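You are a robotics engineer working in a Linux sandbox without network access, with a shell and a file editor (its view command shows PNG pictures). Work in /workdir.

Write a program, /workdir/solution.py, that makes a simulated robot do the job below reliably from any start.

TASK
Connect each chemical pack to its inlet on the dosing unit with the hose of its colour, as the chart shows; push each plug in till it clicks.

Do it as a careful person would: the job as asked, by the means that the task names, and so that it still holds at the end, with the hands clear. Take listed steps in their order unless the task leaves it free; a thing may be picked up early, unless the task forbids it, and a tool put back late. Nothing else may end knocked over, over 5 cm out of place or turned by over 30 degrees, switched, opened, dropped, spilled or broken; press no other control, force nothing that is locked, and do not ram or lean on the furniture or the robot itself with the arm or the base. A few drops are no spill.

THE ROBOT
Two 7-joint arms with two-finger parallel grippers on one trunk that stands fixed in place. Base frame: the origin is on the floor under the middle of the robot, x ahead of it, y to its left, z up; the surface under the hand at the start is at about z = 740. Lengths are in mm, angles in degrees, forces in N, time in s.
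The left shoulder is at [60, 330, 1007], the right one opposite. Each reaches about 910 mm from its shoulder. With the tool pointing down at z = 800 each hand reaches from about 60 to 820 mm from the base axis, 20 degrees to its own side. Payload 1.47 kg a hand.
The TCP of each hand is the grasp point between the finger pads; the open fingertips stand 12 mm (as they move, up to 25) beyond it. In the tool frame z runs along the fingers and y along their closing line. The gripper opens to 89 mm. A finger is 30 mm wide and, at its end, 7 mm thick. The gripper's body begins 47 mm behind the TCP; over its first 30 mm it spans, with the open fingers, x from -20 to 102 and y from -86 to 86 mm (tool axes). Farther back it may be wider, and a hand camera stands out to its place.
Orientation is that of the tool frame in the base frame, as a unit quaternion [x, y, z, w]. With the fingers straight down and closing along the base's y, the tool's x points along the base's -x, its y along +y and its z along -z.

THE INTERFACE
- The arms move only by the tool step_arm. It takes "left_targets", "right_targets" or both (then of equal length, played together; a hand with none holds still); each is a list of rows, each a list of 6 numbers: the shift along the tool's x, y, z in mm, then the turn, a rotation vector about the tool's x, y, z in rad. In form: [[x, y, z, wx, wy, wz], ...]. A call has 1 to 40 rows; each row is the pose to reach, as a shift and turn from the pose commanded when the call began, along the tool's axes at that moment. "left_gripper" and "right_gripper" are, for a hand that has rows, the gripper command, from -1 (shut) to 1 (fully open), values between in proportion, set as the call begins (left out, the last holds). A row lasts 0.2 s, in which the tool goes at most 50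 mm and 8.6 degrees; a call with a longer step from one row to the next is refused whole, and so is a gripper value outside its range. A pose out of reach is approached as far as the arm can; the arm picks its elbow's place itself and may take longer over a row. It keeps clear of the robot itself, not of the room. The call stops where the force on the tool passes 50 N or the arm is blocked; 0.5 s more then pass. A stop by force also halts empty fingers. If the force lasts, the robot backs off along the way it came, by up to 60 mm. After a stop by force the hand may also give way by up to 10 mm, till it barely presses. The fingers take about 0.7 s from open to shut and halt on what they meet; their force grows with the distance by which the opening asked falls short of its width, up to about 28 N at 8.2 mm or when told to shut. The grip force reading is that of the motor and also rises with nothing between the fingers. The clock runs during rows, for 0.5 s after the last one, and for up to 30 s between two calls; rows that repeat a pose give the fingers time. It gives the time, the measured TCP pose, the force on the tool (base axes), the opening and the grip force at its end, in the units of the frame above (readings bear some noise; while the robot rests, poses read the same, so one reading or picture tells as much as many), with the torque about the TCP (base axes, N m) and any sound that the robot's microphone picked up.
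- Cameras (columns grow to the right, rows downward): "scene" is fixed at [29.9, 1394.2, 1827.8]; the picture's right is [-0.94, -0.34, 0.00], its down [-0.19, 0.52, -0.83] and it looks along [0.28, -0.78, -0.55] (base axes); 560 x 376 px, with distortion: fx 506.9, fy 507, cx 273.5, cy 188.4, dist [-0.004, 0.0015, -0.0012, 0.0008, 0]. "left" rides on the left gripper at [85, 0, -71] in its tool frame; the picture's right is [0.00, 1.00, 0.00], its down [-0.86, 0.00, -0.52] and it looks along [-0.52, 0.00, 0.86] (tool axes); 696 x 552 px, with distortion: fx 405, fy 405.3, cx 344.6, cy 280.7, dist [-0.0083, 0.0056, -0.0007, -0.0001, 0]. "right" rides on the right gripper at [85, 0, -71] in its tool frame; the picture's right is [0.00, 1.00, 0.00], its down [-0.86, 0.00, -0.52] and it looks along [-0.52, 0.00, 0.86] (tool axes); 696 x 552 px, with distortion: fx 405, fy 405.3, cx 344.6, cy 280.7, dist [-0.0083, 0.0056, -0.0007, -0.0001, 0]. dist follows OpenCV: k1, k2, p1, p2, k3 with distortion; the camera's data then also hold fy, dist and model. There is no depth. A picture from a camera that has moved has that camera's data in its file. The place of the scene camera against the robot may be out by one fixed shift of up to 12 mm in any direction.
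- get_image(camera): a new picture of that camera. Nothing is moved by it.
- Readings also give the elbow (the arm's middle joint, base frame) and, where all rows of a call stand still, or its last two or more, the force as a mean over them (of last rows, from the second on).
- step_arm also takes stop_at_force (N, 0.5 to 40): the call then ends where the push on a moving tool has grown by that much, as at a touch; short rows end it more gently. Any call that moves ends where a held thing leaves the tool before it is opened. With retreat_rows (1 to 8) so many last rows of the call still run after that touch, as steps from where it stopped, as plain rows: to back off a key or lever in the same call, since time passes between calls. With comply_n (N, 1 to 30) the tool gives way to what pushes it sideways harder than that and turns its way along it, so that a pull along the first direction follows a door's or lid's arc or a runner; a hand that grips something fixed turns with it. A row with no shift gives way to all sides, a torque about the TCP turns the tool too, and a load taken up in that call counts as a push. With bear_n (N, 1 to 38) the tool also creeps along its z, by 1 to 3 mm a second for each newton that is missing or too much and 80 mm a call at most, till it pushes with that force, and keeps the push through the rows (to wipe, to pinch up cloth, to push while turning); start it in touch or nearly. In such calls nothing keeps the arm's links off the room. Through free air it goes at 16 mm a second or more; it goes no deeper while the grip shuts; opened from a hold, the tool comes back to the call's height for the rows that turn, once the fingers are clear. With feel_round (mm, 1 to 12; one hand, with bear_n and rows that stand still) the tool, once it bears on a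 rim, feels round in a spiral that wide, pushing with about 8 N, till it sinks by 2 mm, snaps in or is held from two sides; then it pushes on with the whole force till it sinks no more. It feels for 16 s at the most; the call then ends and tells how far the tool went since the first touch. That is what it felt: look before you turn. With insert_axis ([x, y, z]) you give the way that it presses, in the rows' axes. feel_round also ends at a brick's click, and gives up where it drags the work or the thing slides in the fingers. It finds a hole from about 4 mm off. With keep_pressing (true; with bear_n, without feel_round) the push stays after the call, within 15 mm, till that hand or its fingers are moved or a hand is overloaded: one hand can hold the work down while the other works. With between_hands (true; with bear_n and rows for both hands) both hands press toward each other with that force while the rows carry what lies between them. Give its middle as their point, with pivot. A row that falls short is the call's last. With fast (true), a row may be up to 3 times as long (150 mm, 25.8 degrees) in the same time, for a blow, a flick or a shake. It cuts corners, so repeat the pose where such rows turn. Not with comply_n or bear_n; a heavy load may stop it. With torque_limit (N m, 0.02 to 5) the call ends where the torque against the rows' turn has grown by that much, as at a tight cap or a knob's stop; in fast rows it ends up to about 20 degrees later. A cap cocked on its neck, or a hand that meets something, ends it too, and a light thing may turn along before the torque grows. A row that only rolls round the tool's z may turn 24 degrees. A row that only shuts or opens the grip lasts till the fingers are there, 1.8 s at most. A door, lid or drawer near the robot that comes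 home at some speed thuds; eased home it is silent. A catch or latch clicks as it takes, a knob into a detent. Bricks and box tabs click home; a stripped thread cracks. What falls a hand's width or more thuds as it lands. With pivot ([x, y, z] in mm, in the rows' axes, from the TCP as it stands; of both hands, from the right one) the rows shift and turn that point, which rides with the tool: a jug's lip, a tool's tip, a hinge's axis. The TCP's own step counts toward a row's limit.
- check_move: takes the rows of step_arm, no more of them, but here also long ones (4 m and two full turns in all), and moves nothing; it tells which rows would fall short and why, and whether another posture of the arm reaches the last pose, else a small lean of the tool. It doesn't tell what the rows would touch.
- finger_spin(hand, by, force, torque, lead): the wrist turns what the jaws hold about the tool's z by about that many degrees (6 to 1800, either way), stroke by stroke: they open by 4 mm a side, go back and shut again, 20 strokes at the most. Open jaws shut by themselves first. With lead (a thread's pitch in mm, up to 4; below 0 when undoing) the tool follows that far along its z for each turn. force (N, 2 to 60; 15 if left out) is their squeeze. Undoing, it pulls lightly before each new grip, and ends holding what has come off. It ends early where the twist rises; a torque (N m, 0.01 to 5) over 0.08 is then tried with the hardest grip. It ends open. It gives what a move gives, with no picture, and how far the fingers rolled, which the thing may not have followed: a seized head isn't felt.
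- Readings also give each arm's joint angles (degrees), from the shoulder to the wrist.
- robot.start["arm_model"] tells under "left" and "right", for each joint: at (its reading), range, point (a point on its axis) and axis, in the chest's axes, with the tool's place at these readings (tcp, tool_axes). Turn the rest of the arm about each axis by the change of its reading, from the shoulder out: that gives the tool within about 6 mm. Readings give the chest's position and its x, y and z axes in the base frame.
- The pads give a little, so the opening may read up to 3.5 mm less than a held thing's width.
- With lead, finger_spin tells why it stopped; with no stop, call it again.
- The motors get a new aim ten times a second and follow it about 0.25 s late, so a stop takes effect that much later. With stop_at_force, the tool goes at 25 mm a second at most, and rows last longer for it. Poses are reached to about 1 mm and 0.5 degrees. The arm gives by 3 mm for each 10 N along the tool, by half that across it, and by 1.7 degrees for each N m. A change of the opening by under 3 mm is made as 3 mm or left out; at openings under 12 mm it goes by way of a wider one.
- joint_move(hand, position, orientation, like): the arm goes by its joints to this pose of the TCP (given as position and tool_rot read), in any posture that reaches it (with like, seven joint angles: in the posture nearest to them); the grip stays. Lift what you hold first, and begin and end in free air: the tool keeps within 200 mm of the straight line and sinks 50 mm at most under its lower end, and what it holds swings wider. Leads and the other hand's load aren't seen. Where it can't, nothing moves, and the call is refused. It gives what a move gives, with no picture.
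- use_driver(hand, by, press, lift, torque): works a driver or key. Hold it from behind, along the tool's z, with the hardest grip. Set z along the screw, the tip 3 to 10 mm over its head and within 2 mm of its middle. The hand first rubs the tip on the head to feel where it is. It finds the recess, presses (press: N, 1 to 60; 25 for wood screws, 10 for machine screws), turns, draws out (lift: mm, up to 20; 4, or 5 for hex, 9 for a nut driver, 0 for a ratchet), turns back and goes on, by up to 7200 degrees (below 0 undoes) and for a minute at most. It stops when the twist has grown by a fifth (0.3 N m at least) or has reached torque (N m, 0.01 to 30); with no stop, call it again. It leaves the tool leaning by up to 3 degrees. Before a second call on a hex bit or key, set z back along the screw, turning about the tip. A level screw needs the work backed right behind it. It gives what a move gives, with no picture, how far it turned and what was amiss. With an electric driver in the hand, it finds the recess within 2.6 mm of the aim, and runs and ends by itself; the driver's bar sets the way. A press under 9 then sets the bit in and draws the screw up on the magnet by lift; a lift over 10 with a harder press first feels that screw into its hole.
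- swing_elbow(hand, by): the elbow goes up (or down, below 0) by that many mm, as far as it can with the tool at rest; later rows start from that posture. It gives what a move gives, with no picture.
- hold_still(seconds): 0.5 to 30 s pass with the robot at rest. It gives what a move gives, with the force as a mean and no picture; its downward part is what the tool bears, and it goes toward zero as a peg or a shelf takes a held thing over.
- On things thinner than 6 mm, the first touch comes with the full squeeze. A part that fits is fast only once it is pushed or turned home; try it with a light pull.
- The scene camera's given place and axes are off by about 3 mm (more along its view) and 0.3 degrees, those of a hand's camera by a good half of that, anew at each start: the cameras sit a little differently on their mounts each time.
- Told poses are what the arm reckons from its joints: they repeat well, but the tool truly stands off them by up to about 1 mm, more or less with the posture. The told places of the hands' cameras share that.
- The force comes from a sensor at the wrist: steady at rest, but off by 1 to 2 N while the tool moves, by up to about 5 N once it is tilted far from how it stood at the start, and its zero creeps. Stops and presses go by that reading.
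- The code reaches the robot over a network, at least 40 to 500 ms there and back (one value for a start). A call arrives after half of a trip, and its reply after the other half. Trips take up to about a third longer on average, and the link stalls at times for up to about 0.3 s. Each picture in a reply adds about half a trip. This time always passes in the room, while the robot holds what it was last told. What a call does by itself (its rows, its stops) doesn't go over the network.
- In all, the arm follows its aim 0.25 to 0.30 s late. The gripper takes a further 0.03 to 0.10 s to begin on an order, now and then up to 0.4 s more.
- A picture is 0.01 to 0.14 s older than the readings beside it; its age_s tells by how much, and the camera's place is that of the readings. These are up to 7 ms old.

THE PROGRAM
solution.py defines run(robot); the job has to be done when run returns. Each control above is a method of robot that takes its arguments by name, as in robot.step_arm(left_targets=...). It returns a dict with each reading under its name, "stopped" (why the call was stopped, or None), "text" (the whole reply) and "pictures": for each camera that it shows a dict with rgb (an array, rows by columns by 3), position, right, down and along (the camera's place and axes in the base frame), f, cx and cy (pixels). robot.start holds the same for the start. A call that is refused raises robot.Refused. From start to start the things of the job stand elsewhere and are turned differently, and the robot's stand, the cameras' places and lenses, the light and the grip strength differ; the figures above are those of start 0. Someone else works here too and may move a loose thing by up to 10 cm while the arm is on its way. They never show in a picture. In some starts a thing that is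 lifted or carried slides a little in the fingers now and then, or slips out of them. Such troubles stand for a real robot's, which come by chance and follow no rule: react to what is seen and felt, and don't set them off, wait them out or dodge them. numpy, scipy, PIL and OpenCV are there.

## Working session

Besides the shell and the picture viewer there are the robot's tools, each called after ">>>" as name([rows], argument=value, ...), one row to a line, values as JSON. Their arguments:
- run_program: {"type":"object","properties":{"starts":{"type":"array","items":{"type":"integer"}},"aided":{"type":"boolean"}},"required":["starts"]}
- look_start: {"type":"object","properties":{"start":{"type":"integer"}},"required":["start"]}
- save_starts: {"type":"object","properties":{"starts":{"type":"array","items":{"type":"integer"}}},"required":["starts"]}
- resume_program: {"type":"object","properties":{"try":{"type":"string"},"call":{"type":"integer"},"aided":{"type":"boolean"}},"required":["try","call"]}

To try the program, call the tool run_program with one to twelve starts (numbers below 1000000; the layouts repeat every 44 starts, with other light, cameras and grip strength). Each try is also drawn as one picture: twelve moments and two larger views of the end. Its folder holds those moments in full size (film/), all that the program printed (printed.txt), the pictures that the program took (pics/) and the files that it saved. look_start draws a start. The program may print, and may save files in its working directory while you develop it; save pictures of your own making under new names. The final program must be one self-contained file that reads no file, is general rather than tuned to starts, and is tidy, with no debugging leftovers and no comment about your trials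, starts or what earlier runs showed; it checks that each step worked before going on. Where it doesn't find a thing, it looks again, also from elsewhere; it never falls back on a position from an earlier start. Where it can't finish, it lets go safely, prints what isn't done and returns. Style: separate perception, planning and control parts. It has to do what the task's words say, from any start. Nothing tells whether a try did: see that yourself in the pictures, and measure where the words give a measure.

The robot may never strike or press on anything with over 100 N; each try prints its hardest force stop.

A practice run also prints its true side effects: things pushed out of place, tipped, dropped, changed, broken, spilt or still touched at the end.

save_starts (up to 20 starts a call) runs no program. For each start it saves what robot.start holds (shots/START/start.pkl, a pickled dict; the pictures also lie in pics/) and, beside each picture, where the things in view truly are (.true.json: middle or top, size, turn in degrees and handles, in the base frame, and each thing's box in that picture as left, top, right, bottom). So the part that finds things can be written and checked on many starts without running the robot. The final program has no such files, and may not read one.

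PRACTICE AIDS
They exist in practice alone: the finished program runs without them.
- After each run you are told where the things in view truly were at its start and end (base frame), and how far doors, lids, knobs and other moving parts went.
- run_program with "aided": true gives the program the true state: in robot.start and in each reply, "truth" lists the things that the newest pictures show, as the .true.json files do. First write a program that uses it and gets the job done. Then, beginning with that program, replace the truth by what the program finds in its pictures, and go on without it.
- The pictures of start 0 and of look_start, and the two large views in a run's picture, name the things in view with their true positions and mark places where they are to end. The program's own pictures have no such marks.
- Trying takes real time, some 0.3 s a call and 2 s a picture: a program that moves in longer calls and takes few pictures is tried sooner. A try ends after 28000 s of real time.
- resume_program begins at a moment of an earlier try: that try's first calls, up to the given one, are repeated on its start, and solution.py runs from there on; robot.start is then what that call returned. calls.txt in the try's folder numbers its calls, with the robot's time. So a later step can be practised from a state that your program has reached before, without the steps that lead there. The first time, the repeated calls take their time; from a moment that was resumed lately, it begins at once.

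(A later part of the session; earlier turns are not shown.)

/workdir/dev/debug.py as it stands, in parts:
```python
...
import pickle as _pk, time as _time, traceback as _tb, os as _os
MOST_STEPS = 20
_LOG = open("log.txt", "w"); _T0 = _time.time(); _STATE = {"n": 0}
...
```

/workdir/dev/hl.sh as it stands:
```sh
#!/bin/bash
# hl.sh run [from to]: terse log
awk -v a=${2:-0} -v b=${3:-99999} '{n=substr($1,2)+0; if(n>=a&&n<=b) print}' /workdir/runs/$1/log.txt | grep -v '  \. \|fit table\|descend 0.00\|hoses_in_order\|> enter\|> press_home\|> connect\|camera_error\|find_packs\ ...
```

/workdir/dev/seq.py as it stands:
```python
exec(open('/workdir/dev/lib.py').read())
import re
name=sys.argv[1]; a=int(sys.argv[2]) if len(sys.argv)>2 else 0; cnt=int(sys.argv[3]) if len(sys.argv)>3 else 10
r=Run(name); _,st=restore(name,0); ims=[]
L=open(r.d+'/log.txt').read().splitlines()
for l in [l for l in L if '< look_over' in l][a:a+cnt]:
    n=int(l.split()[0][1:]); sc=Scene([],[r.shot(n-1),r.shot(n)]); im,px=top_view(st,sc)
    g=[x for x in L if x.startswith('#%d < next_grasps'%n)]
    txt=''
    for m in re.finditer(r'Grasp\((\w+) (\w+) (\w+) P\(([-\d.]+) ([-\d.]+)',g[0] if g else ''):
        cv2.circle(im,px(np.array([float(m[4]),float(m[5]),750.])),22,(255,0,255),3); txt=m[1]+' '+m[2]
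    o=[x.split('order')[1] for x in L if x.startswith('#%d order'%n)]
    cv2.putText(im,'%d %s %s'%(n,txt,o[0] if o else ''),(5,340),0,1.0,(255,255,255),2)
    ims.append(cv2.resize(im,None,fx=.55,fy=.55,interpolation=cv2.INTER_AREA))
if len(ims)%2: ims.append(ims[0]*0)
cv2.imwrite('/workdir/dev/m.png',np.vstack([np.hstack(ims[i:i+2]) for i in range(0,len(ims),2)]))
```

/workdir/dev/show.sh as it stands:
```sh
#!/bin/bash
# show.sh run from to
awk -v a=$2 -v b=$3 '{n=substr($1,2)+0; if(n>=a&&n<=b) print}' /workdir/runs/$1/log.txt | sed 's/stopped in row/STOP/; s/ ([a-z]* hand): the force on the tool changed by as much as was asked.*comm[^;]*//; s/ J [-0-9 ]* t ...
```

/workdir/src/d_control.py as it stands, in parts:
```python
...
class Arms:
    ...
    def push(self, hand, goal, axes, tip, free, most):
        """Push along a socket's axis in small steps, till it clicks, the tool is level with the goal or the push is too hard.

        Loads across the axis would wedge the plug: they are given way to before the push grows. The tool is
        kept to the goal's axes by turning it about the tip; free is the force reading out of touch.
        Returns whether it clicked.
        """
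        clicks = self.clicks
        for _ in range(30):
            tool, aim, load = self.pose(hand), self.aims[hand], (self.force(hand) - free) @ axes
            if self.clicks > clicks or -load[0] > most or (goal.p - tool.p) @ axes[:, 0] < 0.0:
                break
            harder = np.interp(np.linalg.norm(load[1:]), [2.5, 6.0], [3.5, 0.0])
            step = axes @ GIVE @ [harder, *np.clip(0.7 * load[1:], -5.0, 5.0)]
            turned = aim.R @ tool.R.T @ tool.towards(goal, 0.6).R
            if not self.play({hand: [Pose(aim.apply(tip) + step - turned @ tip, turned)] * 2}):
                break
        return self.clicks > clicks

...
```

>>> resume_program(try="012_start17", call=283)

```text
start 17: the program ran to its end; ended at 638 s after 82 calls; force stops 0; side effects: none; picture: runs/013_start17/film.png
truly, at the start (base frame, mm): red hose middle [332.0, -37.0, 745.0]; red hose plug middle [272.0, 249.0, 749.0], turned -89.0 degrees; red hose plug middle [364.0, -326.0, 749.0], turned 15.0 degrees; blue hose middle [320.0, 157.0, 744.0]; blue hose plug middle [367.0, 445.0, 749.0], turned 167.0 degrees; blue hose plug middle [241.0, -124.0, 749.0], turned 34.0 degrees; green hose middle [455.0, -9.0, 744.0]; green hose plug middle [433.0, 284.0, 749.0], turned 174.0 degrees; green hose plug middle [478.0, -301.0, 749.0], turned 17.0 degrees; yellow hose middle [342.0, 19.0, 746.0]; yellow hose plug middle [382.0, 308.0, 749.0], turned 178.0 degrees; yellow hose plug middle [280.0, -267.0, 749.0], turned 31.0 degrees; sanitiser pack middle [585.0, -195.0, 825.0], turned -90.0 degrees; rinse aid pack middle [585.0, -305.0, 825.0], turned -90.0 degrees; detergent pack middle [585.0, 215.0, 825.0], turned -90.0 degrees
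truly, at the end (base frame, mm): red hose middle [357.0, 98.0, 766.0]; red hose plug middle [500.0, 215.0, 790.0], turned 90.0 degrees; red hose plug middle [499.0, -20.0, 790.0], turned 90.0 degrees; blue hose middle [356.0, -188.0, 763.0]; blue hose plug middle [499.0, -80.0, 790.0], turned -27.0 degrees; blue hose plug middle [499.0, -304.0, 790.0], turned 100.0 degrees; green hose middle [366.0, -50.0, 762.0]; green hose plug middle [499.0, 100.0, 790.0], turned 18.0 degrees; green hose plug middle [500.0, -195.0, 790.0], turned 133.0 degrees; yellow hose middle [362.0, 179.0, 763.0]; yellow hose plug middle [499.0, 40.0, 790.0], turned 71.0 degrees; sanitiser pack middle [586.0, -195.0, 825.0], turned -90.0 degrees; rinse aid pack middle [586.0, -305.0, 825.0], turned -90.0 degrees; detergent pack middle [586.0, 215.0, 825.0], turned -90.0 degrees; descaler pack middle [586.0, 325.0, 825.0], turned -90.0 degrees
All four hoses are connected; all eight plugs clicked.
calls 82 real 740 s
```

```bash
cd /workdir && dev/show.sh 013_start17 27 68 130
```

```text
#27 held 27 blue P(0.2 -0.0 0.6|-0.0 0.5 0.0)
#27 hole 27 [0.0 -0.3 -0.1]
#27 > enter (Hold(left blue-inlet@[509.7 -80.4 789.1]:empty P(-2.1 -0.0 24.7|-0.0 -25.7 0.0)))
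#28    . l 3 P(466.2 -80.6 810.9|0.1 25.7 -0.1) F [-1.5 -0.7 0.0] o17.6 t568/663  
#29    . l 7 P(470.8 -80.1 811.2|0.1 25.7 -0.1) F [-1.5 0.4 0.6] o17.6 t570/666 STOP 7
#30    . l 2 P(471.6 -80.2 811.3|0.1 25.4 -0.1) F [-3.5 0.8 -0.3] o17.6 t571/667  
#31    . l 2 P(472.4 -80.3 811.2|0.1 25.7 0.4) F [-5.8 1.5 -0.3] o17.6 t572/668  
#32    . l 2 P(473.2 -80.3 811.2|0.2 25.5 0.2) F [-7.7 1.1 -0.4] o17.6 t573/670  
#33    . l 2 P(476.1 -80.3 811.4|0.0 25.5 0.1) F [-4.9 0.6 -2.6] o17.6 t574/671  
#34    . l 2 P(476.2 -80.4 811.4|0.1 25.4 0.2) F [-6.5 1.9 -2.0] o17.6 t575/672  
#34 < push empty depth 6.99 F [-5.0 2.6 -2.0]
#34 > enter (Hold(right blue-pack@[510.0 -305.1 790.1]:empty P(-2.9 0.0 25.1|-0.0 -26.1 0.0)))
#35    . r 3 P(464.2 -305.4 811.8|-0.0 25.9 0.0) F [-0.4 -0.4 0.4] o17.6 t578/677  
#36    . r 7 P(470.3 -304.6 811.7|0.2 25.9 0.1) F [-1.4 2.0 0.9] o17.6 t580/680 STOP 6
#37    . r 2 P(470.4 -304.4 811.4|-0.1 26.1 0.0) F [-3.9 2.1 0.2] o17.6 t581/682  
#38    . r 2 P(471.8 -304.5 811.6|0.2 25.9 0.1) F [-3.2 1.8 -2.5] o17.6 t582/683  
#39    . r 2 P(471.9 -304.5 811.6|0.2 25.9 -0.1) F [-5.5 1.9 -0.6] o17.6 t583/684  
#40    . r 2 P(474.5 -304.2 811.4|0.1 25.8 -0.0) F [-3.1 1.3 -3.7] o17.6 t584/686  
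#41    . r 2 P(474.5 -304.2 811.4|0.1 25.8 -0.0) F [-3.2 1.2 -3.7] o17.6 t585/687  
#42    . r 2 P(475.0 -304.3 810.6|0.1 26.8 -0.1) F [-4.7 1.1 0.1] o17.6 t586/689  
#43    . r 2 P(475.8 -304.3 810.6|-0.1 26.2 -0.2) F [-10.7 0.3 3.7] o17.6 t587/690  
#43 < push empty depth 7.49 F [-10.3 0.7 3.3]
#43 > press_home (Hold(left blue-inlet@[509.7 -80.4 789.1]:entered P(-2.1 -0.0 24.7|-0.0 -25.7 0.0)))
#44    . l 2 P(476.5 -80.4 811.6|0.0 25.2 0.2) F [-3.7 1.4 -0.2] o17.6 t588/691  
#45    . l 2 P(476.5 -80.4 811.6|-0.0 25.3 0.4) F [-6.3 1.3 -0.9] o17.6 t590/692  
#46    . l 2 P(476.9 -80.0 811.1|-0.1 25.7 0.0) F [-10.0 2.6 0.1] o17.6 t591/694  
#47    . l 2 P(477.2 -80.3 811.3|0.2 25.3 0.3) F [-10.7 1.8 -0.7] o17.6 t592/695  
#48    . l 2 P(477.4 -80.3 811.6|-0.0 25.2 -0.1) F [-12.5 2.2 -1.4] o17.6 t593/696  
#49    . l 2 P(477.5 -80.4 811.3|0.2 25.7 -0.1) F [-13.9 1.6 -1.4] o17.6 t594/698  
#50    . l 2 P(478.1 -80.2 811.2|0.2 25.7 0.1) F [-16.7 3.4 0.1] o17.6 t595/699  
#51    . l 2 P(478.3 -80.1 811.3|0.0 25.4 0.1) F [-16.4 1.8 -1.5] o17.6 t596/700  
#52    . l 2 P(479.0 -80.2 811.4|0.1 25.3 0.2) F [-19.5 3.3 -0.4] o17.6 t597/701  
#53    . l 2 P(482.9 -79.8 811.2|-0.3 25.8 -0.4) F [-13.1 -0.4 -4.4] o17.6 t598/703  snap
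#53 < push clicked depth 13.82 F [-11.6 0.3 -4.4]
#54    . l 2 P(482.6 -79.8 810.8|-0.2 26.5 -0.7) F [-5.9 -0.8 -1.7] o17.6 t599/704  
#55    . l 2 P(482.2 -79.7 810.7|-0.2 26.7 -0.8) F [-3.4 -2.0 -1.7] o17.6 t600/705  
#56    . l 3 P(484.8 -78.6 812.0|0.4 27.2 -0.4) F [-1.0 -0.4 -0.1] o27.7 t602/707  
#57    . l 5 P(457.4 -77.9 865.0|0.3 27.1 -0.6) F [-1.4 -0.1 0.0] o27.7 t604/709  
#57 > press_home (Hold(right blue-pack@[510.0 -305.1 790.1]:entered P(-2.9 0.0 25.1|-0.0 -26.1 0.0)))
#58    . r 2 P(476.3 -304.3 811.3|-0.3 25.4 0.2) F [-7.2 1.6 -3.9] o17.6 t605/710  
#59    . r 2 P(476.4 -304.5 810.5|-0.1 26.2 -0.1) F [-14.2 1.1 5.2] o17.6 t606/712  
#60    . r 2 P(476.8 -304.9 810.8|0.3 25.8 0.2) F [-13.0 0.2 0.9] o17.6 t607/713  
#61    . r 2 P(478.1 -304.6 810.8|-0.1 25.9 0.1) F [-10.3 0.4 -3.4] o17.6 t608/715  
#62    . r 2 P(478.1 -304.6 810.5|0.1 26.2 -0.2) F [-18.4 1.1 5.3] o17.6 t609/716  
#63    . r 2 P(478.3 -304.7 810.8|0.1 25.9 -0.1) F [-14.1 0.7 -1.9] o17.6 t610/717  
#64    . r 2 P(481.9 -304.9 811.9|-0.1 25.9 -0.2) F [-9.1 1.0 -5.7] o17.6 t611/719  snap
#64 < push clicked depth 13.45 F [-8.7 1.4 -6.1]
#65    . r 2 P(481.6 -304.9 811.6|-0.0 26.7 0.0) F [-3.6 -0.7 -6.6] o17.6 t612/720  
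#66    . r 2 P(481.6 -304.8 811.4|-0.1 27.4 0.1) F [-4.7 -2.2 1.3] o17.6 t614/722  
#67    . r 2 P(481.6 -304.7 811.3|-0.2 27.7 0.1) F [-1.0 -2.7 0.7] o17.6 t614/723  
#68    . r 3 P(479.6 -304.3 810.3|0.2 27.5 0.1) F [-0.8 -0.1 0.3] o27.7 t616/724  
```

```bash
cd /workdir && sed -i 's/np.clip(0.7 \* load\[1:\], -5.0, 5.0)/np.clip(0.45 * load[1:], -3.0, 3.0)/; s/tool.towards(goal, 0.6).R/tool.towards(goal, 0.4).R/' src/d_control.py && sed -i 's/MOST_STEPS = 20/MOST_STEPS = 26/' dev/debug.py && ./build.sh
```

```text
2193 solution.py
```

>>> run_program(starts=[13,17,23,28,12,3,4,8,11,14,16,18])

```text
start 13: the program ran to its end; ended at 928 s after 450 calls; force stops 0; side effects: dosing rinse a on the floor; dosing rinse b on the floor; picture: runs/014_start13/film.png
truly, at the start (base frame, mm): red hose middle [434.0, -155.0, 745.0]; red hose plug middle [483.0, 134.0, 749.0], turned -139.0 degrees; red hose plug middle [392.0, -444.0, 749.0], turned 64.0 degrees; blue hose middle [292.0, -102.0, 744.0]; blue hose plug middle [261.0, 189.0, 749.0], turned 177.0 degrees; blue hose plug middle [325.0, -393.0, 749.0], turned 22.0 degrees; green hose middle [445.0, -53.0, 745.0]; green hose plug middle [401.0, 235.0, 749.0], turned -44.0 degrees; green hose plug middle [452.0, -343.0, 749.0], turned -3.0 degrees; yellow hose middle [438.0, 91.0, 744.0]; yellow hose plug middle [477.0, 380.0, 749.0], turned 154.0 degrees; yellow hose plug middle [396.0, -198.0, 749.0], turned 135.0 degrees; detergent pack middle [585.0, 165.0, 825.0], turned -90.0 degrees; sanitiser pack middle [585.0, -245.0, 825.0], turned -90.0 degrees; descaler pack middle [585.0, 275.0, 825.0], turned -90.0 degrees; rinse aid pack middle [585.0, -355.0, 825.0], turned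 -90.0 degrees
truly, at the end (base frame, mm): red hose middle [357.0, 44.0, 767.0]; red hose plug middle [500.0, 165.0, 790.0], turned -49.0 degrees; red hose plug middle [499.0, -70.0, 790.0], turned -156.0 degrees; blue hose middle [36.0, -625.0, 6.0]; green hose middle [364.0, -98.0, 766.0]; green hose plug middle [499.0, 50.0, 790.0], turned 155.0 degrees; green hose plug middle [500.0, -244.0, 790.0], turned 177.0 degrees; yellow hose middle [361.0, 130.0, 766.0]; yellow hose plug middle [500.0, 275.0, 790.0], turned 21.0 degrees; yellow hose plug middle [499.0, -10.0, 790.0], turned -161.0 degrees; sanitiser pack middle [586.0, -245.0, 825.0], turned -90.0 degrees; detergent pack middle [586.0, 165.0, 825.0], turned -90.0 degrees; rinse aid pack middle [584.0, -355.0, 825.0], turned -90.0 degrees; descaler pack middle [586.0, 275.0, 825.0], turned -90.0 degrees
Trying anew: the red hose cannot be pinched there
Trying anew: a move through the air was stopped
Trying anew: a move through the air was stopped
Trying anew: a move through the air was stopped
Trying anew: the fingers shut to 0.0 mm, not on 6
Trying anew: the right arm fell short
Trying anew: a move through the air was stopped
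Not done: the blue hose at its inlet
calls 450 real 1107 s

start 17: the program ran to its end; ended at 593 s after 346 calls; force stops 0; side effects: none; picture: runs/014_start17/film.png
truly, at the start (base frame, mm): red hose middle [332.0, -37.0, 745.0]; red hose plug middle [272.0, 249.0, 749.0], turned -89.0 degrees; red hose plug middle [364.0, -326.0, 749.0], turned 15.0 degrees; blue hose middle [320.0, 157.0, 744.0]; blue hose plug middle [367.0, 445.0, 749.0], turned 167.0 degrees; blue hose plug middle [241.0, -124.0, 749.0], turned 34.0 degrees; green hose middle [455.0, -9.0, 744.0]; green hose plug middle [433.0, 284.0, 749.0], turned 174.0 degrees; green hose plug middle [478.0, -301.0, 749.0], turned 17.0 degrees; yellow hose middle [342.0, 19.0, 746.0]; yellow hose plug middle [382.0, 308.0, 749.0], turned 178.0 degrees; yellow hose plug middle [280.0, -267.0, 749.0], turned 31.0 degrees; sanitiser pack middle [585.0, -195.0, 825.0], turned -90.0 degrees; rinse aid pack middle [585.0, -305.0, 825.0], turned -90.0 degrees; detergent pack middle [585.0, 215.0, 825.0], turned -90.0 degrees
truly, at the end (base frame, mm): red hose middle [356.0, 103.0, 764.0]; red hose plug middle [500.0, 215.0, 790.0], turned 108.0 degrees; red hose plug middle [499.0, -20.0, 790.0], turned -172.0 degrees; blue hose middle [355.0, -191.0, 769.0]; blue hose plug middle [499.0, -80.0, 790.0], turned 90.0 degrees; blue hose plug middle [498.0, -305.0, 790.0], turned 89.0 degrees; green hose middle [366.0, -49.0, 762.0]; green hose plug middle [499.0, 100.0, 790.0], turned -29.0 degrees; green hose plug middle [500.0, -195.0, 790.0], turned -164.0 degrees; yellow hose middle [362.0, 179.0, 764.0]; yellow hose plug middle [500.0, 325.0, 790.0], turned 8.0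 degrees; yellow hose plug middle [499.0, 40.0, 790.0], turned 64.0 degrees; sanitiser pack middle [586.0, -195.0, 825.0], turned -90.0 degrees; rinse aid pack middle [586.0, -305.0, 825.0], turned -90.0 degrees; detergent pack middle [586.0, 215.0, 825.0], turned -90.0 degrees; descaler pack middle [586.0, 325.0, 825.0], turned -90.0 degrees
All four hoses are connected; all eight plugs clicked.
calls 346 real 740 s

start 23: the program ran to its end; ended at 765 s after 417 calls; force stops 0; side effects: none; picture: runs/014_start23/film.png
truly, at the start (base frame, mm): red hose middle [421.0, -133.0, 744.0]; red hose plug middle [480.0, 150.0, 749.0], turned 53.0 degrees; red hose plug middle [412.0, -425.0, 749.0], turned 24.0 degrees; blue hose middle [311.0, -30.0, 744.0]; blue hose plug middle [271.0, 260.0, 749.0], turned 178.0 degrees; blue hose plug middle [353.0, -320.0, 749.0], turned 24.0 degrees; green hose middle [422.0, 107.0, 745.0]; green hose plug middle [407.0, 398.0, 749.0], turned 171.0 degrees; green hose plug middle [480.0, -179.0, 749.0], turned -22.0 degrees; yellow hose middle [391.0, -19.0, 744.0]; yellow hose plug middle [385.0, 274.0, 749.0], turned 144.0 degrees; yellow hose plug middle [397.0, -312.0, 749.0], turned 156.0 degrees; detergent pack middle [585.0, 215.0, 825.0], turned -90.0 degrees
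truly, at the end (base frame, mm): red hose middle [371.0, 54.0, 763.0]; red hose plug middle [500.0, 215.0, 790.0], turned -33.0 degrees; red hose plug middle [498.0, -20.0, 790.0], turned -64.0 degrees; blue hose middle [360.0, -174.0, 763.0]; blue hose plug middle [499.0, -80.0, 790.0], turned 53.0 degrees; blue hose plug middle [500.0, -305.0, 790.0], turned 165.0 degrees; green hose middle [363.0, -45.0, 765.0]; green hose plug middle [498.0, 100.0, 790.0], turned -45.0 degrees; green hose plug middle [500.0, -194.0, 790.0], turned -74.0 degrees; yellow hose middle [362.0, 183.0, 765.0]; yellow hose plug middle [500.0, 325.0, 790.0], turned 19.0 degrees; yellow hose plug middle [499.0, 40.0, 790.0], turned -51.0 degrees; sanitiser pack middle [586.0, -195.0, 825.0], turned -90.0 degrees; rinse aid pack middle [586.0, -305.0, 825.0], turned -90.0 degrees; detergent pack middle [586.0, 215.0, 825.0], turned -90.0 degrees; descaler pack middle [586.0, 325.0, 825.0], turned -90.0 degrees
Trying anew: the green plug is hemmed in
Trying anew: a move through the air was stopped
All four hoses are connected; all eight plugs clicked.
calls 417 real 943 s

start 28: the program ran to its end; ended at 700 s after 402 calls; force stops 0; side effects: none; picture: runs/014_start28/film.png
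truly, at the start (base frame, mm): red hose middle [466.0, -147.0, 744.0]; red hose plug middle [473.0, 144.0, 756.0], turned 101.0 degrees; red hose plug middle [470.0, -440.0, 749.0], turned 13.0 degrees; blue hose middle [287.0, 109.0, 744.0]; blue hose plug middle [276.0, 402.0, 749.0], turned 136.0 degrees; blue hose plug middle [301.0, -183.0, 749.0], turned 18.0 degrees; green hose middle [446.0, -70.0, 746.0]; green hose plug middle [461.0, 216.0, 749.0], turned 10.0 degrees; green hose plug middle [343.0, -340.0, 749.0], turned 150.0 degrees; yellow hose middle [399.0, 153.0, 744.0]; yellow hose plug middle [457.0, 433.0, 749.0], turned 149.0 degrees; yellow hose plug middle [250.0, -92.0, 749.0], turned -135.0 degrees; detergent pack middle [585.0, 215.0, 825.0], turned -90.0 degrees
truly, at the end (base frame, mm): red hose middle [357.0, 104.0, 762.0]; red hose plug middle [500.0, 215.0, 790.0], turned 67.0 degrees; red hose plug middle [499.0, -20.0, 790.0], turned -37.0 degrees; blue hose middle [356.0, -191.0, 764.0]; blue hose plug middle [499.0, -80.0, 790.0], turned 160.0 degrees; blue hose plug middle [500.0, -305.0, 790.0], turned 151.0 degrees; green hose middle [365.0, -48.0, 764.0]; green hose plug middle [499.0, 100.0, 790.0], turned -162.0 degrees; green hose plug middle [500.0, -195.0, 790.0], turned 103.0 degrees; yellow hose middle [362.0, 181.0, 765.0]; yellow hose plug middle [500.0, 325.0, 790.0], turned 0.0 degrees; yellow hose plug middle [499.0, 40.0, 790.0], turned -172.0 degrees; sanitiser pack middle [586.0, -195.0, 825.0], turned -90.0 degrees; rinse aid pack middle [586.0, -305.0, 825.0], turned -90.0 degrees; detergent pack middle [586.0, 215.0, 825.0], turned -90.0 degrees; descaler pack middle [586.0, 325.0, 825.0], turned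 -90.0 degrees
All four hoses are connected; all eight plugs clicked.
calls 402 real 851 s

start 12: the program ran to its end; ended at 637 s after 345 calls; force stops 0; side effects: none; picture: runs/014_start12/film.png
truly, at the start (base frame, mm): red hose middle [385.0, 70.0, 744.0]; red hose plug middle [330.0, 357.0, 749.0], turned -5.0 degrees; red hose plug middle [446.0, -216.0, 749.0], turned 5.0 degrees; blue hose middle [287.0, 73.0, 744.0]; blue hose plug middle [274.0, 366.0, 749.0], turned 173.0 degrees; blue hose plug middle [304.0, -219.0, 749.0], turned 64.0 degrees; green hose middle [365.0, -62.0, 745.0]; green hose plug middle [240.0, 197.0, 750.0], turned -77.0 degrees; green hose plug middle [429.0, -345.0, 749.0], turned 19.0 degrees; yellow hose middle [441.0, 165.0, 744.0]; yellow hose plug middle [430.0, 458.0, 749.0], turned 172.0 degrees; yellow hose plug middle [452.0, -128.0, 749.0], turned 28.0 degrees; sanitiser pack middle [585.0, -195.0, 825.0], turned -90.0 degrees; detergent pack middle [585.0, 215.0, 825.0], turned -90.0 degrees; rinse aid pack middle [585.0, -305.0, 825.0], turned -90.0 degrees
truly, at the end (base frame, mm): red hose middle [356.0, 104.0, 764.0]; red hose plug middle [500.0, 215.0, 790.0], turned -21.0 degrees; red hose plug middle [499.0, -20.0, 790.0], turned -133.0 degrees; blue hose middle [357.0, -192.0, 763.0]; blue hose plug middle [499.0, -80.0, 790.0], turned -32.0 degrees; blue hose plug middle [499.0, -305.0, 790.0], turned 96.0 degrees; green hose middle [366.0, -52.0, 762.0]; green hose plug middle [499.0, 100.0, 790.0], turned -42.0 degrees; green hose plug middle [500.0, -195.0, 790.0], turned -95.0 degrees; yellow hose middle [363.0, 174.0, 764.0]; yellow hose plug middle [500.0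, 325.0, 790.0], turned 47.0 degrees; yellow hose plug middle [499.0, 40.0, 790.0], turned -6.0 degrees; sanitiser pack middle [586.0, -195.0, 825.0], turned -90.0 degrees; rinse aid pack middle [586.0, -305.0, 825.0], turned -90.0 degrees; detergent pack middle [586.0, 215.0, 825.0], turned -90.0 degrees; descaler pack middle [586.0, 325.0, 825.0], turned -90.0 degrees
All four hoses are connected; all eight plugs clicked.
calls 345 real 796 s

start 3: the program ran to its end; ended at 715 s after 412 calls; force stops 0; side effects: none; picture: runs/014_start3/film.png
truly, at the start (base frame, mm): red hose middle [294.0, -31.0, 744.0]; red hose plug middle [320.0, 260.0, 749.0], turned 86.0 degrees; red hose plug middle [267.0, -323.0, 749.0], turned 15.0 degrees; blue hose middle [266.0, 57.0, 744.0]; blue hose plug middle [271.0, 350.0, 749.0], turned 170.0 degrees; blue hose plug middle [262.0, -236.0, 749.0], turned 16.0 degrees; green hose middle [410.0, -42.0, 745.0]; green hose plug middle [474.0, 244.0, 749.0], turned -109.0 degrees; green hose plug middle [359.0, -329.0, 749.0], turned 16.0 degrees; yellow hose middle [438.0, 53.0, 744.0]; yellow hose plug middle [383.0, 341.0, 749.0], turned 75.0 degrees; yellow hose plug middle [475.0, -236.0, 749.0], turned 3.0 degrees; detergent pack middle [585.0, 215.0, 825.0], turned -90.0 degrees; sanitiser pack middle [585.0, -195.0, 825.0], turned -90.0 degrees; descaler pack middle [585.0, 325.0, 825.0], turned -90.0 degrees; rinse aid pack middle [585.0, -305.0, 825.0], turned -90.0 degrees
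truly, at the end (base frame, mm): red hose middle [363.0, 124.0, 762.0]; red hose plug middle [500.0, 215.0, 790.0], turned -27.0 degrees; red hose plug middle [499.0, -20.0, 790.0], turned -125.0 degrees; blue hose middle [357.0, -192.0, 764.0]; blue hose plug middle [499.0, -80.0, 790.0], turned -2.0 degrees; blue hose plug middle [500.0, -305.0, 790.0], turned 16.0 degrees; green hose middle [366.0, -48.0, 761.0]; green hose plug middle [499.0, 100.0, 790.0], turned -50.0 degrees; green hose plug middle [500.0, -195.0, 790.0], turned 133.0 degrees; yellow hose middle [362.0, 170.0, 766.0]; yellow hose plug middle [500.0, 325.0, 790.0], turned 88.0 degrees; yellow hose plug middle [499.0, 40.0, 790.0], turned -139.0 degrees; sanitiser pack middle [586.0, -195.0, 825.0], turned -90.0 degrees; rinse aid pack middle [586.0, -305.0, 825.0], turned -90.0 degrees; detergent pack middle [586.0, 215.0, 825.0], turned -90.0 degrees; descaler pack middle [586.0, 325.0, 825.0], turned -90.0 degrees
Trying anew: the green hose cannot be pinched there
All four hoses are connected; all eight plugs clicked.
calls 412 real 908 s

start 4: the program ran to its end; ended at 705 s after 406 calls; force stops 0; side effects: none; picture: runs/014_start4/film.png
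truly, at the start (base frame, mm): red hose middle [463.0, -123.0, 745.0]; red hose plug middle [403.0, 162.0, 749.0], turned -169.0 degrees; red hose plug middle [473.0, -410.0, 749.0], turned -6.0 degrees; blue hose middle [388.0, 154.0, 744.0]; blue hose plug middle [395.0, 447.0, 749.0], turned 172.0 degrees; blue hose plug middle [385.0, -139.0, 749.0], turned 20.0 degrees; green hose middle [549.0, -87.0, 744.0]; green hose plug middle [518.0, 204.0, 749.0], turned 176.0 degrees; green hose plug middle [582.0, -379.0, 749.0], turned 19.0 degrees; yellow hose middle [446.0, -26.0, 744.0]; yellow hose plug middle [468.0, 265.0, 749.0], turned 142.0 degrees; yellow hose plug middle [430.0, -318.0, 749.0], turned 126.0 degrees
truly, at the end (base frame, mm): red hose middle [457.0, 102.0, 763.0]; red hose plug middle [600.0, 215.0, 790.0], turned 74.0 degrees; red hose plug middle [599.0, -20.0, 790.0], turned -131.0 degrees; blue hose middle [457.0, -191.0, 763.0]; blue hose plug middle [599.0, -80.0, 790.0], turned -44.0 degrees; blue hose plug middle [600.0, -305.0, 790.0], turned 139.0 degrees; green hose middle [462.0, -48.0, 763.0]; green hose plug middle [599.0, 100.0, 790.0], turned -90.0 degrees; green hose plug middle [600.0, -194.0, 790.0], turned -91.0 degrees; yellow hose middle [461.0, 181.0, 767.0]; yellow hose plug middle [600.0, 325.0, 790.0], turned 74.0 degrees; yellow hose plug middle [599.0, 40.0, 790.0], turned -137.0 degrees; sanitiser pack middle [686.0, -195.0, 825.0], turned -90.0 degrees; rinse aid pack middle [686.0, -305.0, 825.0], turned -90.0 degrees; detergent pack middle [686.0, 215.0, 825.0], turned -90.0 degrees
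Trying anew: the green plug is hemmed in
Trying anew: the green plug is hemmed in
Trying anew: the green hose cannot be pinched there
Trying anew: a move through the air was stopped
All four hoses are connected; all eight plugs clicked.
calls 406 real 839 s

start 8: the program ran to its end; ended at 641 s after 382 calls; force stops 0; side effects: none; picture: runs/014_start8/film.png
truly, at the start (base frame, mm): red hose middle [356.0, -69.0, 746.0]; red hose plug middle [459.0, 197.0, 749.0], turned 148.0 degrees; red hose plug middle [343.0, -356.0, 749.0], turned 7.0 degrees; blue hose middle [280.0, 73.0, 744.0]; blue hose plug middle [301.0, 365.0, 749.0], turned 166.0 degrees; blue hose plug middle [261.0, -220.0, 749.0], turned 12.0 degrees; green hose middle [400.0, -21.0, 744.0]; green hose plug middle [341.0, 264.0, 749.0], turned 150.0 degrees; green hose plug middle [463.0, -308.0, 749.0], turned 43.0 degrees; yellow hose middle [411.0, 133.0, 746.0]; yellow hose plug middle [358.0, 422.0, 749.0], turned -171.0 degrees; yellow hose plug middle [480.0, -151.0, 749.0], turned 14.0 degrees; detergent pack middle [585.0, 215.0, 825.0], turned -90.0 degrees; sanitiser pack middle [585.0, -195.0, 825.0], turned -90.0 degrees; descaler pack middle [585.0, 325.0, 825.0], turned -90.0 degrees; rinse aid pack middle [585.0, -305.0, 825.0], turned -90.0 degrees
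truly, at the end (base frame, mm): red hose middle [358.0, 96.0, 762.0]; red hose plug middle [500.0, 215.0, 790.0], turned 90.0 degrees; red hose plug middle [499.0, -20.0, 790.0], turned 90.0 degrees; blue hose middle [357.0, -191.0, 763.0]; blue hose plug middle [499.0, -80.0, 790.0], turned -37.0 degrees; blue hose plug middle [500.0, -305.0, 790.0], turned 99.0 degrees; green hose middle [365.0, -53.0, 762.0]; green hose plug middle [499.0, 100.0, 790.0], turned 38.0 degrees; green hose plug middle [500.0, -195.0, 790.0], turned 171.0 degrees; yellow hose middle [363.0, 180.0, 768.0]; yellow hose plug middle [500.0, 325.0, 790.0], turned 91.0 degrees; yellow hose plug middle [499.0, 40.0, 790.0], turned 90.0 degrees; sanitiser pack middle [586.0, -195.0, 825.0], turned -90.0 degrees; rinse aid pack middle [586.0, -305.0, 825.0], turned -90.0 degrees; detergent pack middle [586.0, 215.0, 825.0], turned -90.0 degrees; descaler pack middle [586.0, 325.0, 825.0], turned -90.0 degrees
Trying anew: the yellow plug is hemmed in
Trying anew: the yellow plug is hemmed in
All four hoses are connected; all eight plugs clicked.
calls 382 real 790 s

start 11: the program ran to its end; ended at 529 s after 323 calls; force stops 0; side effects: none; picture: runs/014_start11/film.png
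truly, at the start (base frame, mm): red hose middle [343.0, -80.0, 745.0]; red hose plug middle [369.0, 212.0, 749.0], turned -96.0 degrees; red hose plug middle [327.0, -372.0, 749.0], turned 139.0 degrees; blue hose middle [319.0, 104.0, 744.0]; blue hose plug middle [341.0, 396.0, 749.0], turned 167.0 degrees; blue hose plug middle [299.0, -188.0, 749.0], turned 12.0 degrees; green hose middle [430.0, 45.0, 744.0]; green hose plug middle [449.0, 337.0, 749.0], turned 166.0 degrees; green hose plug middle [413.0, -247.0, 749.0], turned 9.0 degrees; yellow hose middle [356.0, 11.0, 744.0]; yellow hose plug middle [353.0, 304.0, 749.0], turned 140.0 degrees; yellow hose plug middle [358.0, -282.0, 749.0], turned 88.0 degrees; sanitiser pack middle [585.0, -195.0, 825.0], turned -90.0 degrees; rinse aid pack middle [585.0, -305.0, 825.0], turned -90.0 degrees; detergent pack middle [585.0, 215.0, 825.0], turned -90.0 degrees
truly, at the end (base frame, mm): red hose middle [356.0, 103.0, 763.0]; red hose plug middle [500.0, 215.0, 790.0], turned -34.0 degrees; red hose plug middle [499.0, -20.0, 790.0], turned -130.0 degrees; blue hose middle [357.0, -189.0, 763.0]; blue hose plug middle [499.0, -80.0, 790.0], turned 28.0 degrees; blue hose plug middle [500.0, -305.0, 790.0], turned -143.0 degrees; green hose middle [365.0, -49.0, 762.0]; green hose plug middle [499.0, 100.0, 790.0], turned -35.0 degrees; green hose plug middle [500.0, -195.0, 790.0], turned -134.0 degrees; yellow hose middle [361.0, 179.0, 766.0]; yellow hose plug middle [500.0, 325.0, 790.0], turned 18.0 degrees; yellow hose plug middle [499.0, 40.0, 790.0], turned -166.0 degrees; sanitiser pack middle [586.0, -195.0, 825.0], turned -90.0 degrees; rinse aid pack middle [586.0, -305.0, 825.0], turned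 -90.0 degrees; detergent pack middle [586.0, 215.0, 825.0], turned -90.0 degrees; descaler pack middle [586.0, 325.0, 825.0], turned -90.0 degrees
All four hoses are connected; all eight plugs clicked.
calls 323 real 679 s

start 14: the program ran to its end; ended at 511 s after 314 calls; force stops 0; side effects: none; picture: runs/014_start14/film.png
truly, at the start (base frame, mm): red hose middle [344.0, -9.0, 745.0]; red hose plug middle [373.0, 281.0, 749.0], turned -100.0 degrees; red hose plug middle [338.0, -302.0, 749.0], turned 134.0 degrees; blue hose middle [285.0, -82.0, 744.0]; blue hose plug middle [283.0, 211.0, 749.0], turned 171.0 degrees; blue hose plug middle [288.0, -375.0, 749.0], turned 16.0 degrees; green hose middle [444.0, 91.0, 744.0]; green hose plug middle [424.0, 383.0, 749.0], turned 174.0 degrees; green hose plug middle [466.0, -201.0, 749.0], turned 16.0 degrees; yellow hose middle [348.0, 63.0, 744.0]; yellow hose plug middle [335.0, 355.0, 749.0], turned 159.0 degrees; yellow hose plug middle [363.0, -230.0, 749.0], turned 78.0 degrees; sanitiser pack middle [585.0, -195.0, 825.0], turned -90.0 degrees; detergent pack middle [585.0, 215.0, 825.0], turned -90.0 degrees; rinse aid pack middle [585.0, -305.0, 825.0], turned -90.0 degrees; descaler pack middle [585.0, 325.0, 825.0], turned -90.0 degrees
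truly, at the end (base frame, mm): red hose middle [357.0, 104.0, 763.0]; red hose plug middle [500.0, 215.0, 790.0], turned -82.0 degrees; red hose plug middle [499.0, -20.0, 790.0], turned -93.0 degrees; blue hose middle [357.0, -190.0, 764.0]; blue hose plug middle [499.0, -80.0, 790.0], turned 132.0 degrees; blue hose plug middle [500.0, -305.0, 790.0], turned -116.0 degrees; green hose middle [365.0, -46.0, 763.0]; green hose plug middle [499.0, 100.0, 790.0], turned 46.0 degrees; green hose plug middle [500.0, -195.0, 790.0], turned -145.0 degrees; yellow hose middle [361.0, 178.0, 768.0]; yellow hose plug middle [500.0, 325.0, 790.0], turned 95.0 degrees; yellow hose plug middle [499.0, 40.0, 790.0], turned -84.0 degrees; sanitiser pack middle [586.0, -195.0, 825.0], turned -90.0 degrees; rinse aid pack middle [586.0, -305.0, 825.0], turned -90.0 degrees; detergent pack middle [586.0, 215.0, 825.0], turned -90.0 degrees; descaler pack middle [586.0, 325.0, 825.0], turned -90.0 degrees
All four hoses are connected; all eight plugs clicked.
calls 314 real 662 s

start 16: the program ran to its end; ended at 641 s after 343 calls; force stops 0; side effects: none; picture: runs/014_start16/film.png
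truly, at the start (base frame, mm): red hose middle [351.0, -100.0, 744.0]; red hose plug middle [300.0, 189.0, 749.0], turned 105.0 degrees; red hose plug middle [402.0, -389.0, 749.0], turned 31.0 degrees; blue hose middle [267.0, -45.0, 744.0]; blue hose plug middle [256.0, 248.0, 749.0], turned 173.0 degrees; blue hose plug middle [279.0, -338.0, 749.0], turned 18.0 degrees; green hose middle [409.0, 108.0, 744.0]; green hose plug middle [393.0, 400.0, 749.0], turned 151.0 degrees; green hose plug middle [423.0, -185.0, 749.0], turned 39.0 degrees; yellow hose middle [442.0, -64.0, 744.0]; yellow hose plug middle [445.0, 229.0, 749.0], turned 132.0 degrees; yellow hose plug middle [440.0, -357.0, 749.0], turned 69.0 degrees; detergent pack middle [585.0, 215.0, 825.0], turned -90.0 degrees; sanitiser pack middle [585.0, -195.0, 825.0], turned -90.0 degrees; descaler pack middle [585.0, 325.0, 825.0], turned -90.0 degrees
truly, at the end (base frame, mm): red hose middle [357.0, 107.0, 764.0]; red hose plug middle [500.0, 215.0, 790.0], turned 8.0 degrees; red hose plug middle [499.0, -20.0, 790.0], turned -157.0 degrees; blue hose middle [357.0, -190.0, 765.0]; blue hose plug middle [499.0, -80.0, 790.0], turned 162.0 degrees; blue hose plug middle [500.0, -305.0, 790.0], turned 87.0 degrees; green hose middle [365.0, -46.0, 763.0]; green hose plug middle [499.0, 100.0, 790.0], turned -34.0 degrees; green hose plug middle [500.0, -195.0, 790.0], turned -109.0 degrees; yellow hose middle [363.0, 178.0, 766.0]; yellow hose plug middle [500.0, 325.0, 790.0], turned 28.0 degrees; yellow hose plug middle [499.0, 40.0, 790.0], turned 81.0 degrees; sanitiser pack middle [586.0, -195.0, 825.0], turned -90.0 degrees; rinse aid pack middle [586.0, -305.0, 825.0], turned -90.0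 degrees; detergent pack middle [586.0, 215.0, 825.0], turned -90.0 degrees; descaler pack middle [586.0, 325.0, 825.0], turned -90.0 degrees
All four hoses are connected; all eight plugs clicked.
calls 343 real 808 s

start 18: the program ran to its end; ended at 673 s after 374 calls; force stops 0; side effects: none; picture: runs/014_start18/film.png
truly, at the start (base frame, mm): red hose middle [391.0, -178.0, 745.0]; red hose plug middle [354.0, 113.0, 749.0], turned -170.0 degrees; red hose plug middle [423.0, -469.0, 749.0], turned 5.0 degrees; blue hose middle [377.0, 79.0, 745.0]; blue hose plug middle [436.0, 366.0, 749.0], turned 38.0 degrees; blue hose plug middle [301.0, -203.0, 749.0], turned 150.0 degrees; green hose middle [488.0, -21.0, 745.0]; green hose plug middle [433.0, 264.0, 749.0], turned -68.0 degrees; green hose plug middle [484.0, -311.0, 749.0], turned 2.0 degrees; yellow hose middle [481.0, 109.0, 744.0]; yellow hose plug middle [541.0, 394.0, 749.0], turned 175.0 degrees; yellow hose plug middle [418.0, -176.0, 749.0], turned 141.0 degrees; detergent pack middle [635.0, 165.0, 825.0], turned -90.0 degrees
truly, at the end (base frame, mm): red hose middle [408.0, 51.0, 766.0]; red hose plug middle [550.0, 165.0, 790.0], turned 91.0 degrees; red hose plug middle [549.0, -70.0, 790.0], turned 89.0 degrees; blue hose middle [407.0, -241.0, 764.0]; blue hose plug middle [549.0, -130.0, 790.0], turned 145.0 degrees; blue hose plug middle [550.0, -355.0, 790.0], turned -137.0 degrees; green hose middle [415.0, -94.0, 765.0]; green hose plug middle [549.0, 50.0, 790.0], turned 177.0 degrees; green hose plug middle [550.0, -245.0, 790.0], turned -171.0 degrees; yellow hose middle [412.0, 132.0, 764.0]; yellow hose plug middle [550.0, 275.0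, 790.0], turned 24.0 degrees; yellow hose plug middle [549.0, -10.0, 790.0], turned -118.0 degrees; sanitiser pack middle [636.0, -245.0, 825.0], turned -90.0 degrees; rinse aid pack middle [636.0, -355.0, 825.0], turned -90.0 degrees; detergent pack middle [636.0, 165.0, 825.0], turned -90.0 degrees; descaler pack middle [636.0, 275.0, 825.0], turned -90.0 degrees
All four hoses are connected; all eight plugs clicked.
calls 374 real 815 s
```

```bash
cd /workdir && dev/hl.sh 014_start13 0 9999 170 | grep -v 'held\|hole\|push' | head -90; python3 dev/seq.py 014_start13 0 12; python3 dev/t10.py 014
```

```text
#21 > unwind (left)
#25 < look_over Scene(g:400,231/96 b:260,186/96 g:453,-340/-100 r:481,129/85 y:396,-195/-95 y:475,376/84 b:324,-390/-84 r:392,-441/-90)
#25 tangle r/g@-2 g/y@95
#25 < next_grasps ((shift green right P(449 -339 768|-100 0 10) c1 b0))
#42 < look_over Scene(r:480,131/79 g:405,212/98 b:259,186/96 y:396,-195/-94 g:429,-366/-89 y:475,376/84 b:324,-390/-84 r:391,-441/-93)
#42 tangle r/g@-30 g/y@90
#42 < next_grasps ((shift yellow left P(474 376 767|84 0 0) c0 b0))
#59 < look_over Scene(r:480,131/81 g:405,212/98 b:259,186/96 y:395,-198/-98 g:429,-366/-89 y:430,378/89 b:324,-390/-84 r:391,-441/-93)
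#59 tangle r/g@-30 g/y@91
#59 < next_grasps ((drag red right P(432 -74 767|-106 -0 7) c20 b211))
#62 TROUBLE the red hose cannot be pinched there
#62 > make_safe ()
#66 < look_over Scene(r:480,130/81 g:405,212/98 b:259,186/96 y:395,-198/-98 g:429,-366/-89 y:430,378/89 b:324,-390/-84 r:391,-441/-92)
#66 tangle r/g@-31 g/y@91
#66 < next_grasps ((drag red right P(401 -297 765|-103 -0 0) c26 b435))
#68 < inspect_hose (drag red right P(398 -317 765|-99 -0 0) c27 b455)
#81 < look_over Scene(g:405,212/98 b:259,186/96 y:395,-198/-97 r:482,106/73 g:436,-366/-88 y:430,378/89 r:420,-463/-87 b:324,-390/-84)
#81 tangle r/g@-6 g/y@90
#81 < next_grasps ((drag red right P(404 -233 765|-92 -0 0) c23 b348))
#83 < inspect_hose (drag red right P(404 -260 765|-91 -0 0) c24 b375)
#96 < look_over Scene(r:465,98/69 g:405,212/98 b:259,186/96 y:395,-198/-98 g:436,-366/-87 y:430,378/89 b:324,-390/-84 r:382,-465/-83)
#96 tangle r/y@-12 r/g@48 g/y@91
#96 < next_grasps ((shift red left P(458 99 770|68 0 -18) c2 b0))
#114 < look_over Scene(g:405,212/98 b:259,186/96 y:395,-198/-98 r:364,99/78 g:436,-366/-88 y:430,378/89 b:324,-390/-84 r:382,-476/-85)
#114 tangle g/y@90
#114 order r17 y112 g17 b22
#114 < next_grasps ((plug red left P(361 87 770|77 26 0) c0 b0), (plug red right P(381 -463 770|-84 26 0) c0 b0))
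#178 < look_over Scene(g:405,212/98 b:259,187/96 y:395,-198/-99 g:436,-366/-88 y:430,378/89 b:324,-390/-84)
#178 tangle g/y@90
#178 order y110 g13 b22
#178 < next_grasps ((plug green left P(407 200 770|98 25 0) c0 b0), (plug green right P(435 -353 770|-87 26 0) c0 b0))
#242 < look_over Scene(b:259,187/97 y:395,-198/-98 y:430,378/89 b:324,-390/-84)
#242 tangle 
#242 order y6 b18
#242 < next_grasps ((plug yellow left P(429 365 770|88 26 0) c0 b0), (plug yellow right P(396 -185 770|-98 25 0) c0 b0))
#304 < look_over Scene(b:325,-377/-77)
#304 tangle 
#304 < next_grasps ((plug blue right P(322 -364 770|-77 26 0) c0 b0))
#335 < look_over Scene()
#335 tangle 
#335 < next_grasps ((drag blue right P(257 -356 765|-4 -0 0) c26 b339))
#337 < inspect_hose (drag blue right P(257 -350 765|0 -0 0) c26 b340)
#342 TROUBLE a move through the air was stopped
#342 > make_safe ()
#351 < look_over Scene()
#351 tangle 
#351 < next_grasps ((drag blue right P(242 -375 767|-1 -0 7) c28 b325))
#353 < inspect_hose (drag blue right P(236 -372 767|9 -0 7) c30 b318)
#358 TROUBLE a move through the air was stopped
#358 > make_safe ()
#367 < look_over Scene()
#367 tangle 
#367 < next_grasps ((drag blue right P(257 -392 767|9 -0 7) c27 b337))
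#369 < inspect_hose (drag blue right P(231 -393 767|18 -0 7) c30 b311)
#374 TROUBLE a move through the air was stopped
#374 > make_safe ()
#383 < look_over Scene()
#383 tangle 
#383 < next_grasps ((drag blue right P(237 -409 767|15 0 7) c28 b315))
#385 < inspect_hose (drag blue right P(230 -410 767|16 -0 7) c29 b308)
#388 < descend 2.19
#390 TROUBLE the fingers shut to 0 mm, not on 6
#390 > make_safe ()
#396 < look_over Scene()
#396 tangle 
#396 < next_grasps ((drag blue right P(265 -386 765|4 -0 0) c25 b345))
#398 < inspect_hose (drag blue right P(233 -393 767|32 -0 7) c32 b312)
#401 TROUBLE the right arm fell short
#401 > make_safe ()
#404 > unwind (left)
#405 > unwind (right)
#409 < look_over Scene()
#409 tangle 
#409 < next_grasps ((drag blue right P(235 -393 767|16 -0 7) c30 b315))
#411 < inspect_hose (drag blue right P(230 -395 767|25 -0 7) c31 b309)
#416 TROUBLE a move through the air was stopped
#416 > make_safe ()
#425 < look_over Scene()
#425 tangle 
#425 < next_grasps ((drag blue right P(266 -392 765|10 -0 0) c26 b345))
#427 < inspect_hose (drag blue right P(262 -382 767|16 -0 7) c28 b343)
#432 HEARD pop
#438 HEARD thud, thud
#441 < look_over Scene()
#441 tangle 
#441 order b0
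#441 < next_grasps ()
#444 < look_over Scene()
#444 tangle 
#444 order b0
95 ok: dz,dy,Fx,Fy,Fz,depth
[[ -0.9  -1.1 -19.4  -3.7  -6.9   8. ]
 [ -0.2  -0.7 -18.7  -3.2  -2.6   8.7]
 [  0.3  -0.2 -17.9  -1.6  -2.    9.8]
 [  0.7   0.  -17.3  -0.2  -1.3  10.5]
 [  1.1   0.3 -16.3   1.6  -0.6  11.4]
 [  1.4   0.9 -15.    3.6   0.6  12.6]
 [  1.9   1.4  -9.8   4.6   1.7  13.6]]
blue-inlet [  0.6  -0.2 -17.8   3.5  -1.7  10.5]
blue-pack [  0.7   0.1 -15.8  -0.9  -1.3  11.5]
green-inlet [  0.6  -0.2 -16.7   1.2  -1.2  10.2]
green-pack [  0.6   0.1 -17.1  -1.   -1.2  10.8]
red-inlet [  0.3   0.4 -17.1  -2.   -1.8  10.2]
red-pack [  0.9  -0.  -17.6   0.5  -0.3  10.9]
yellow-inlet [  0.6   0.4 -17.6  -2.8  -1.6  10. ]
yellow-pack [  1.1  -0.2 -16.7   1.4  -1.1  10.5]
```

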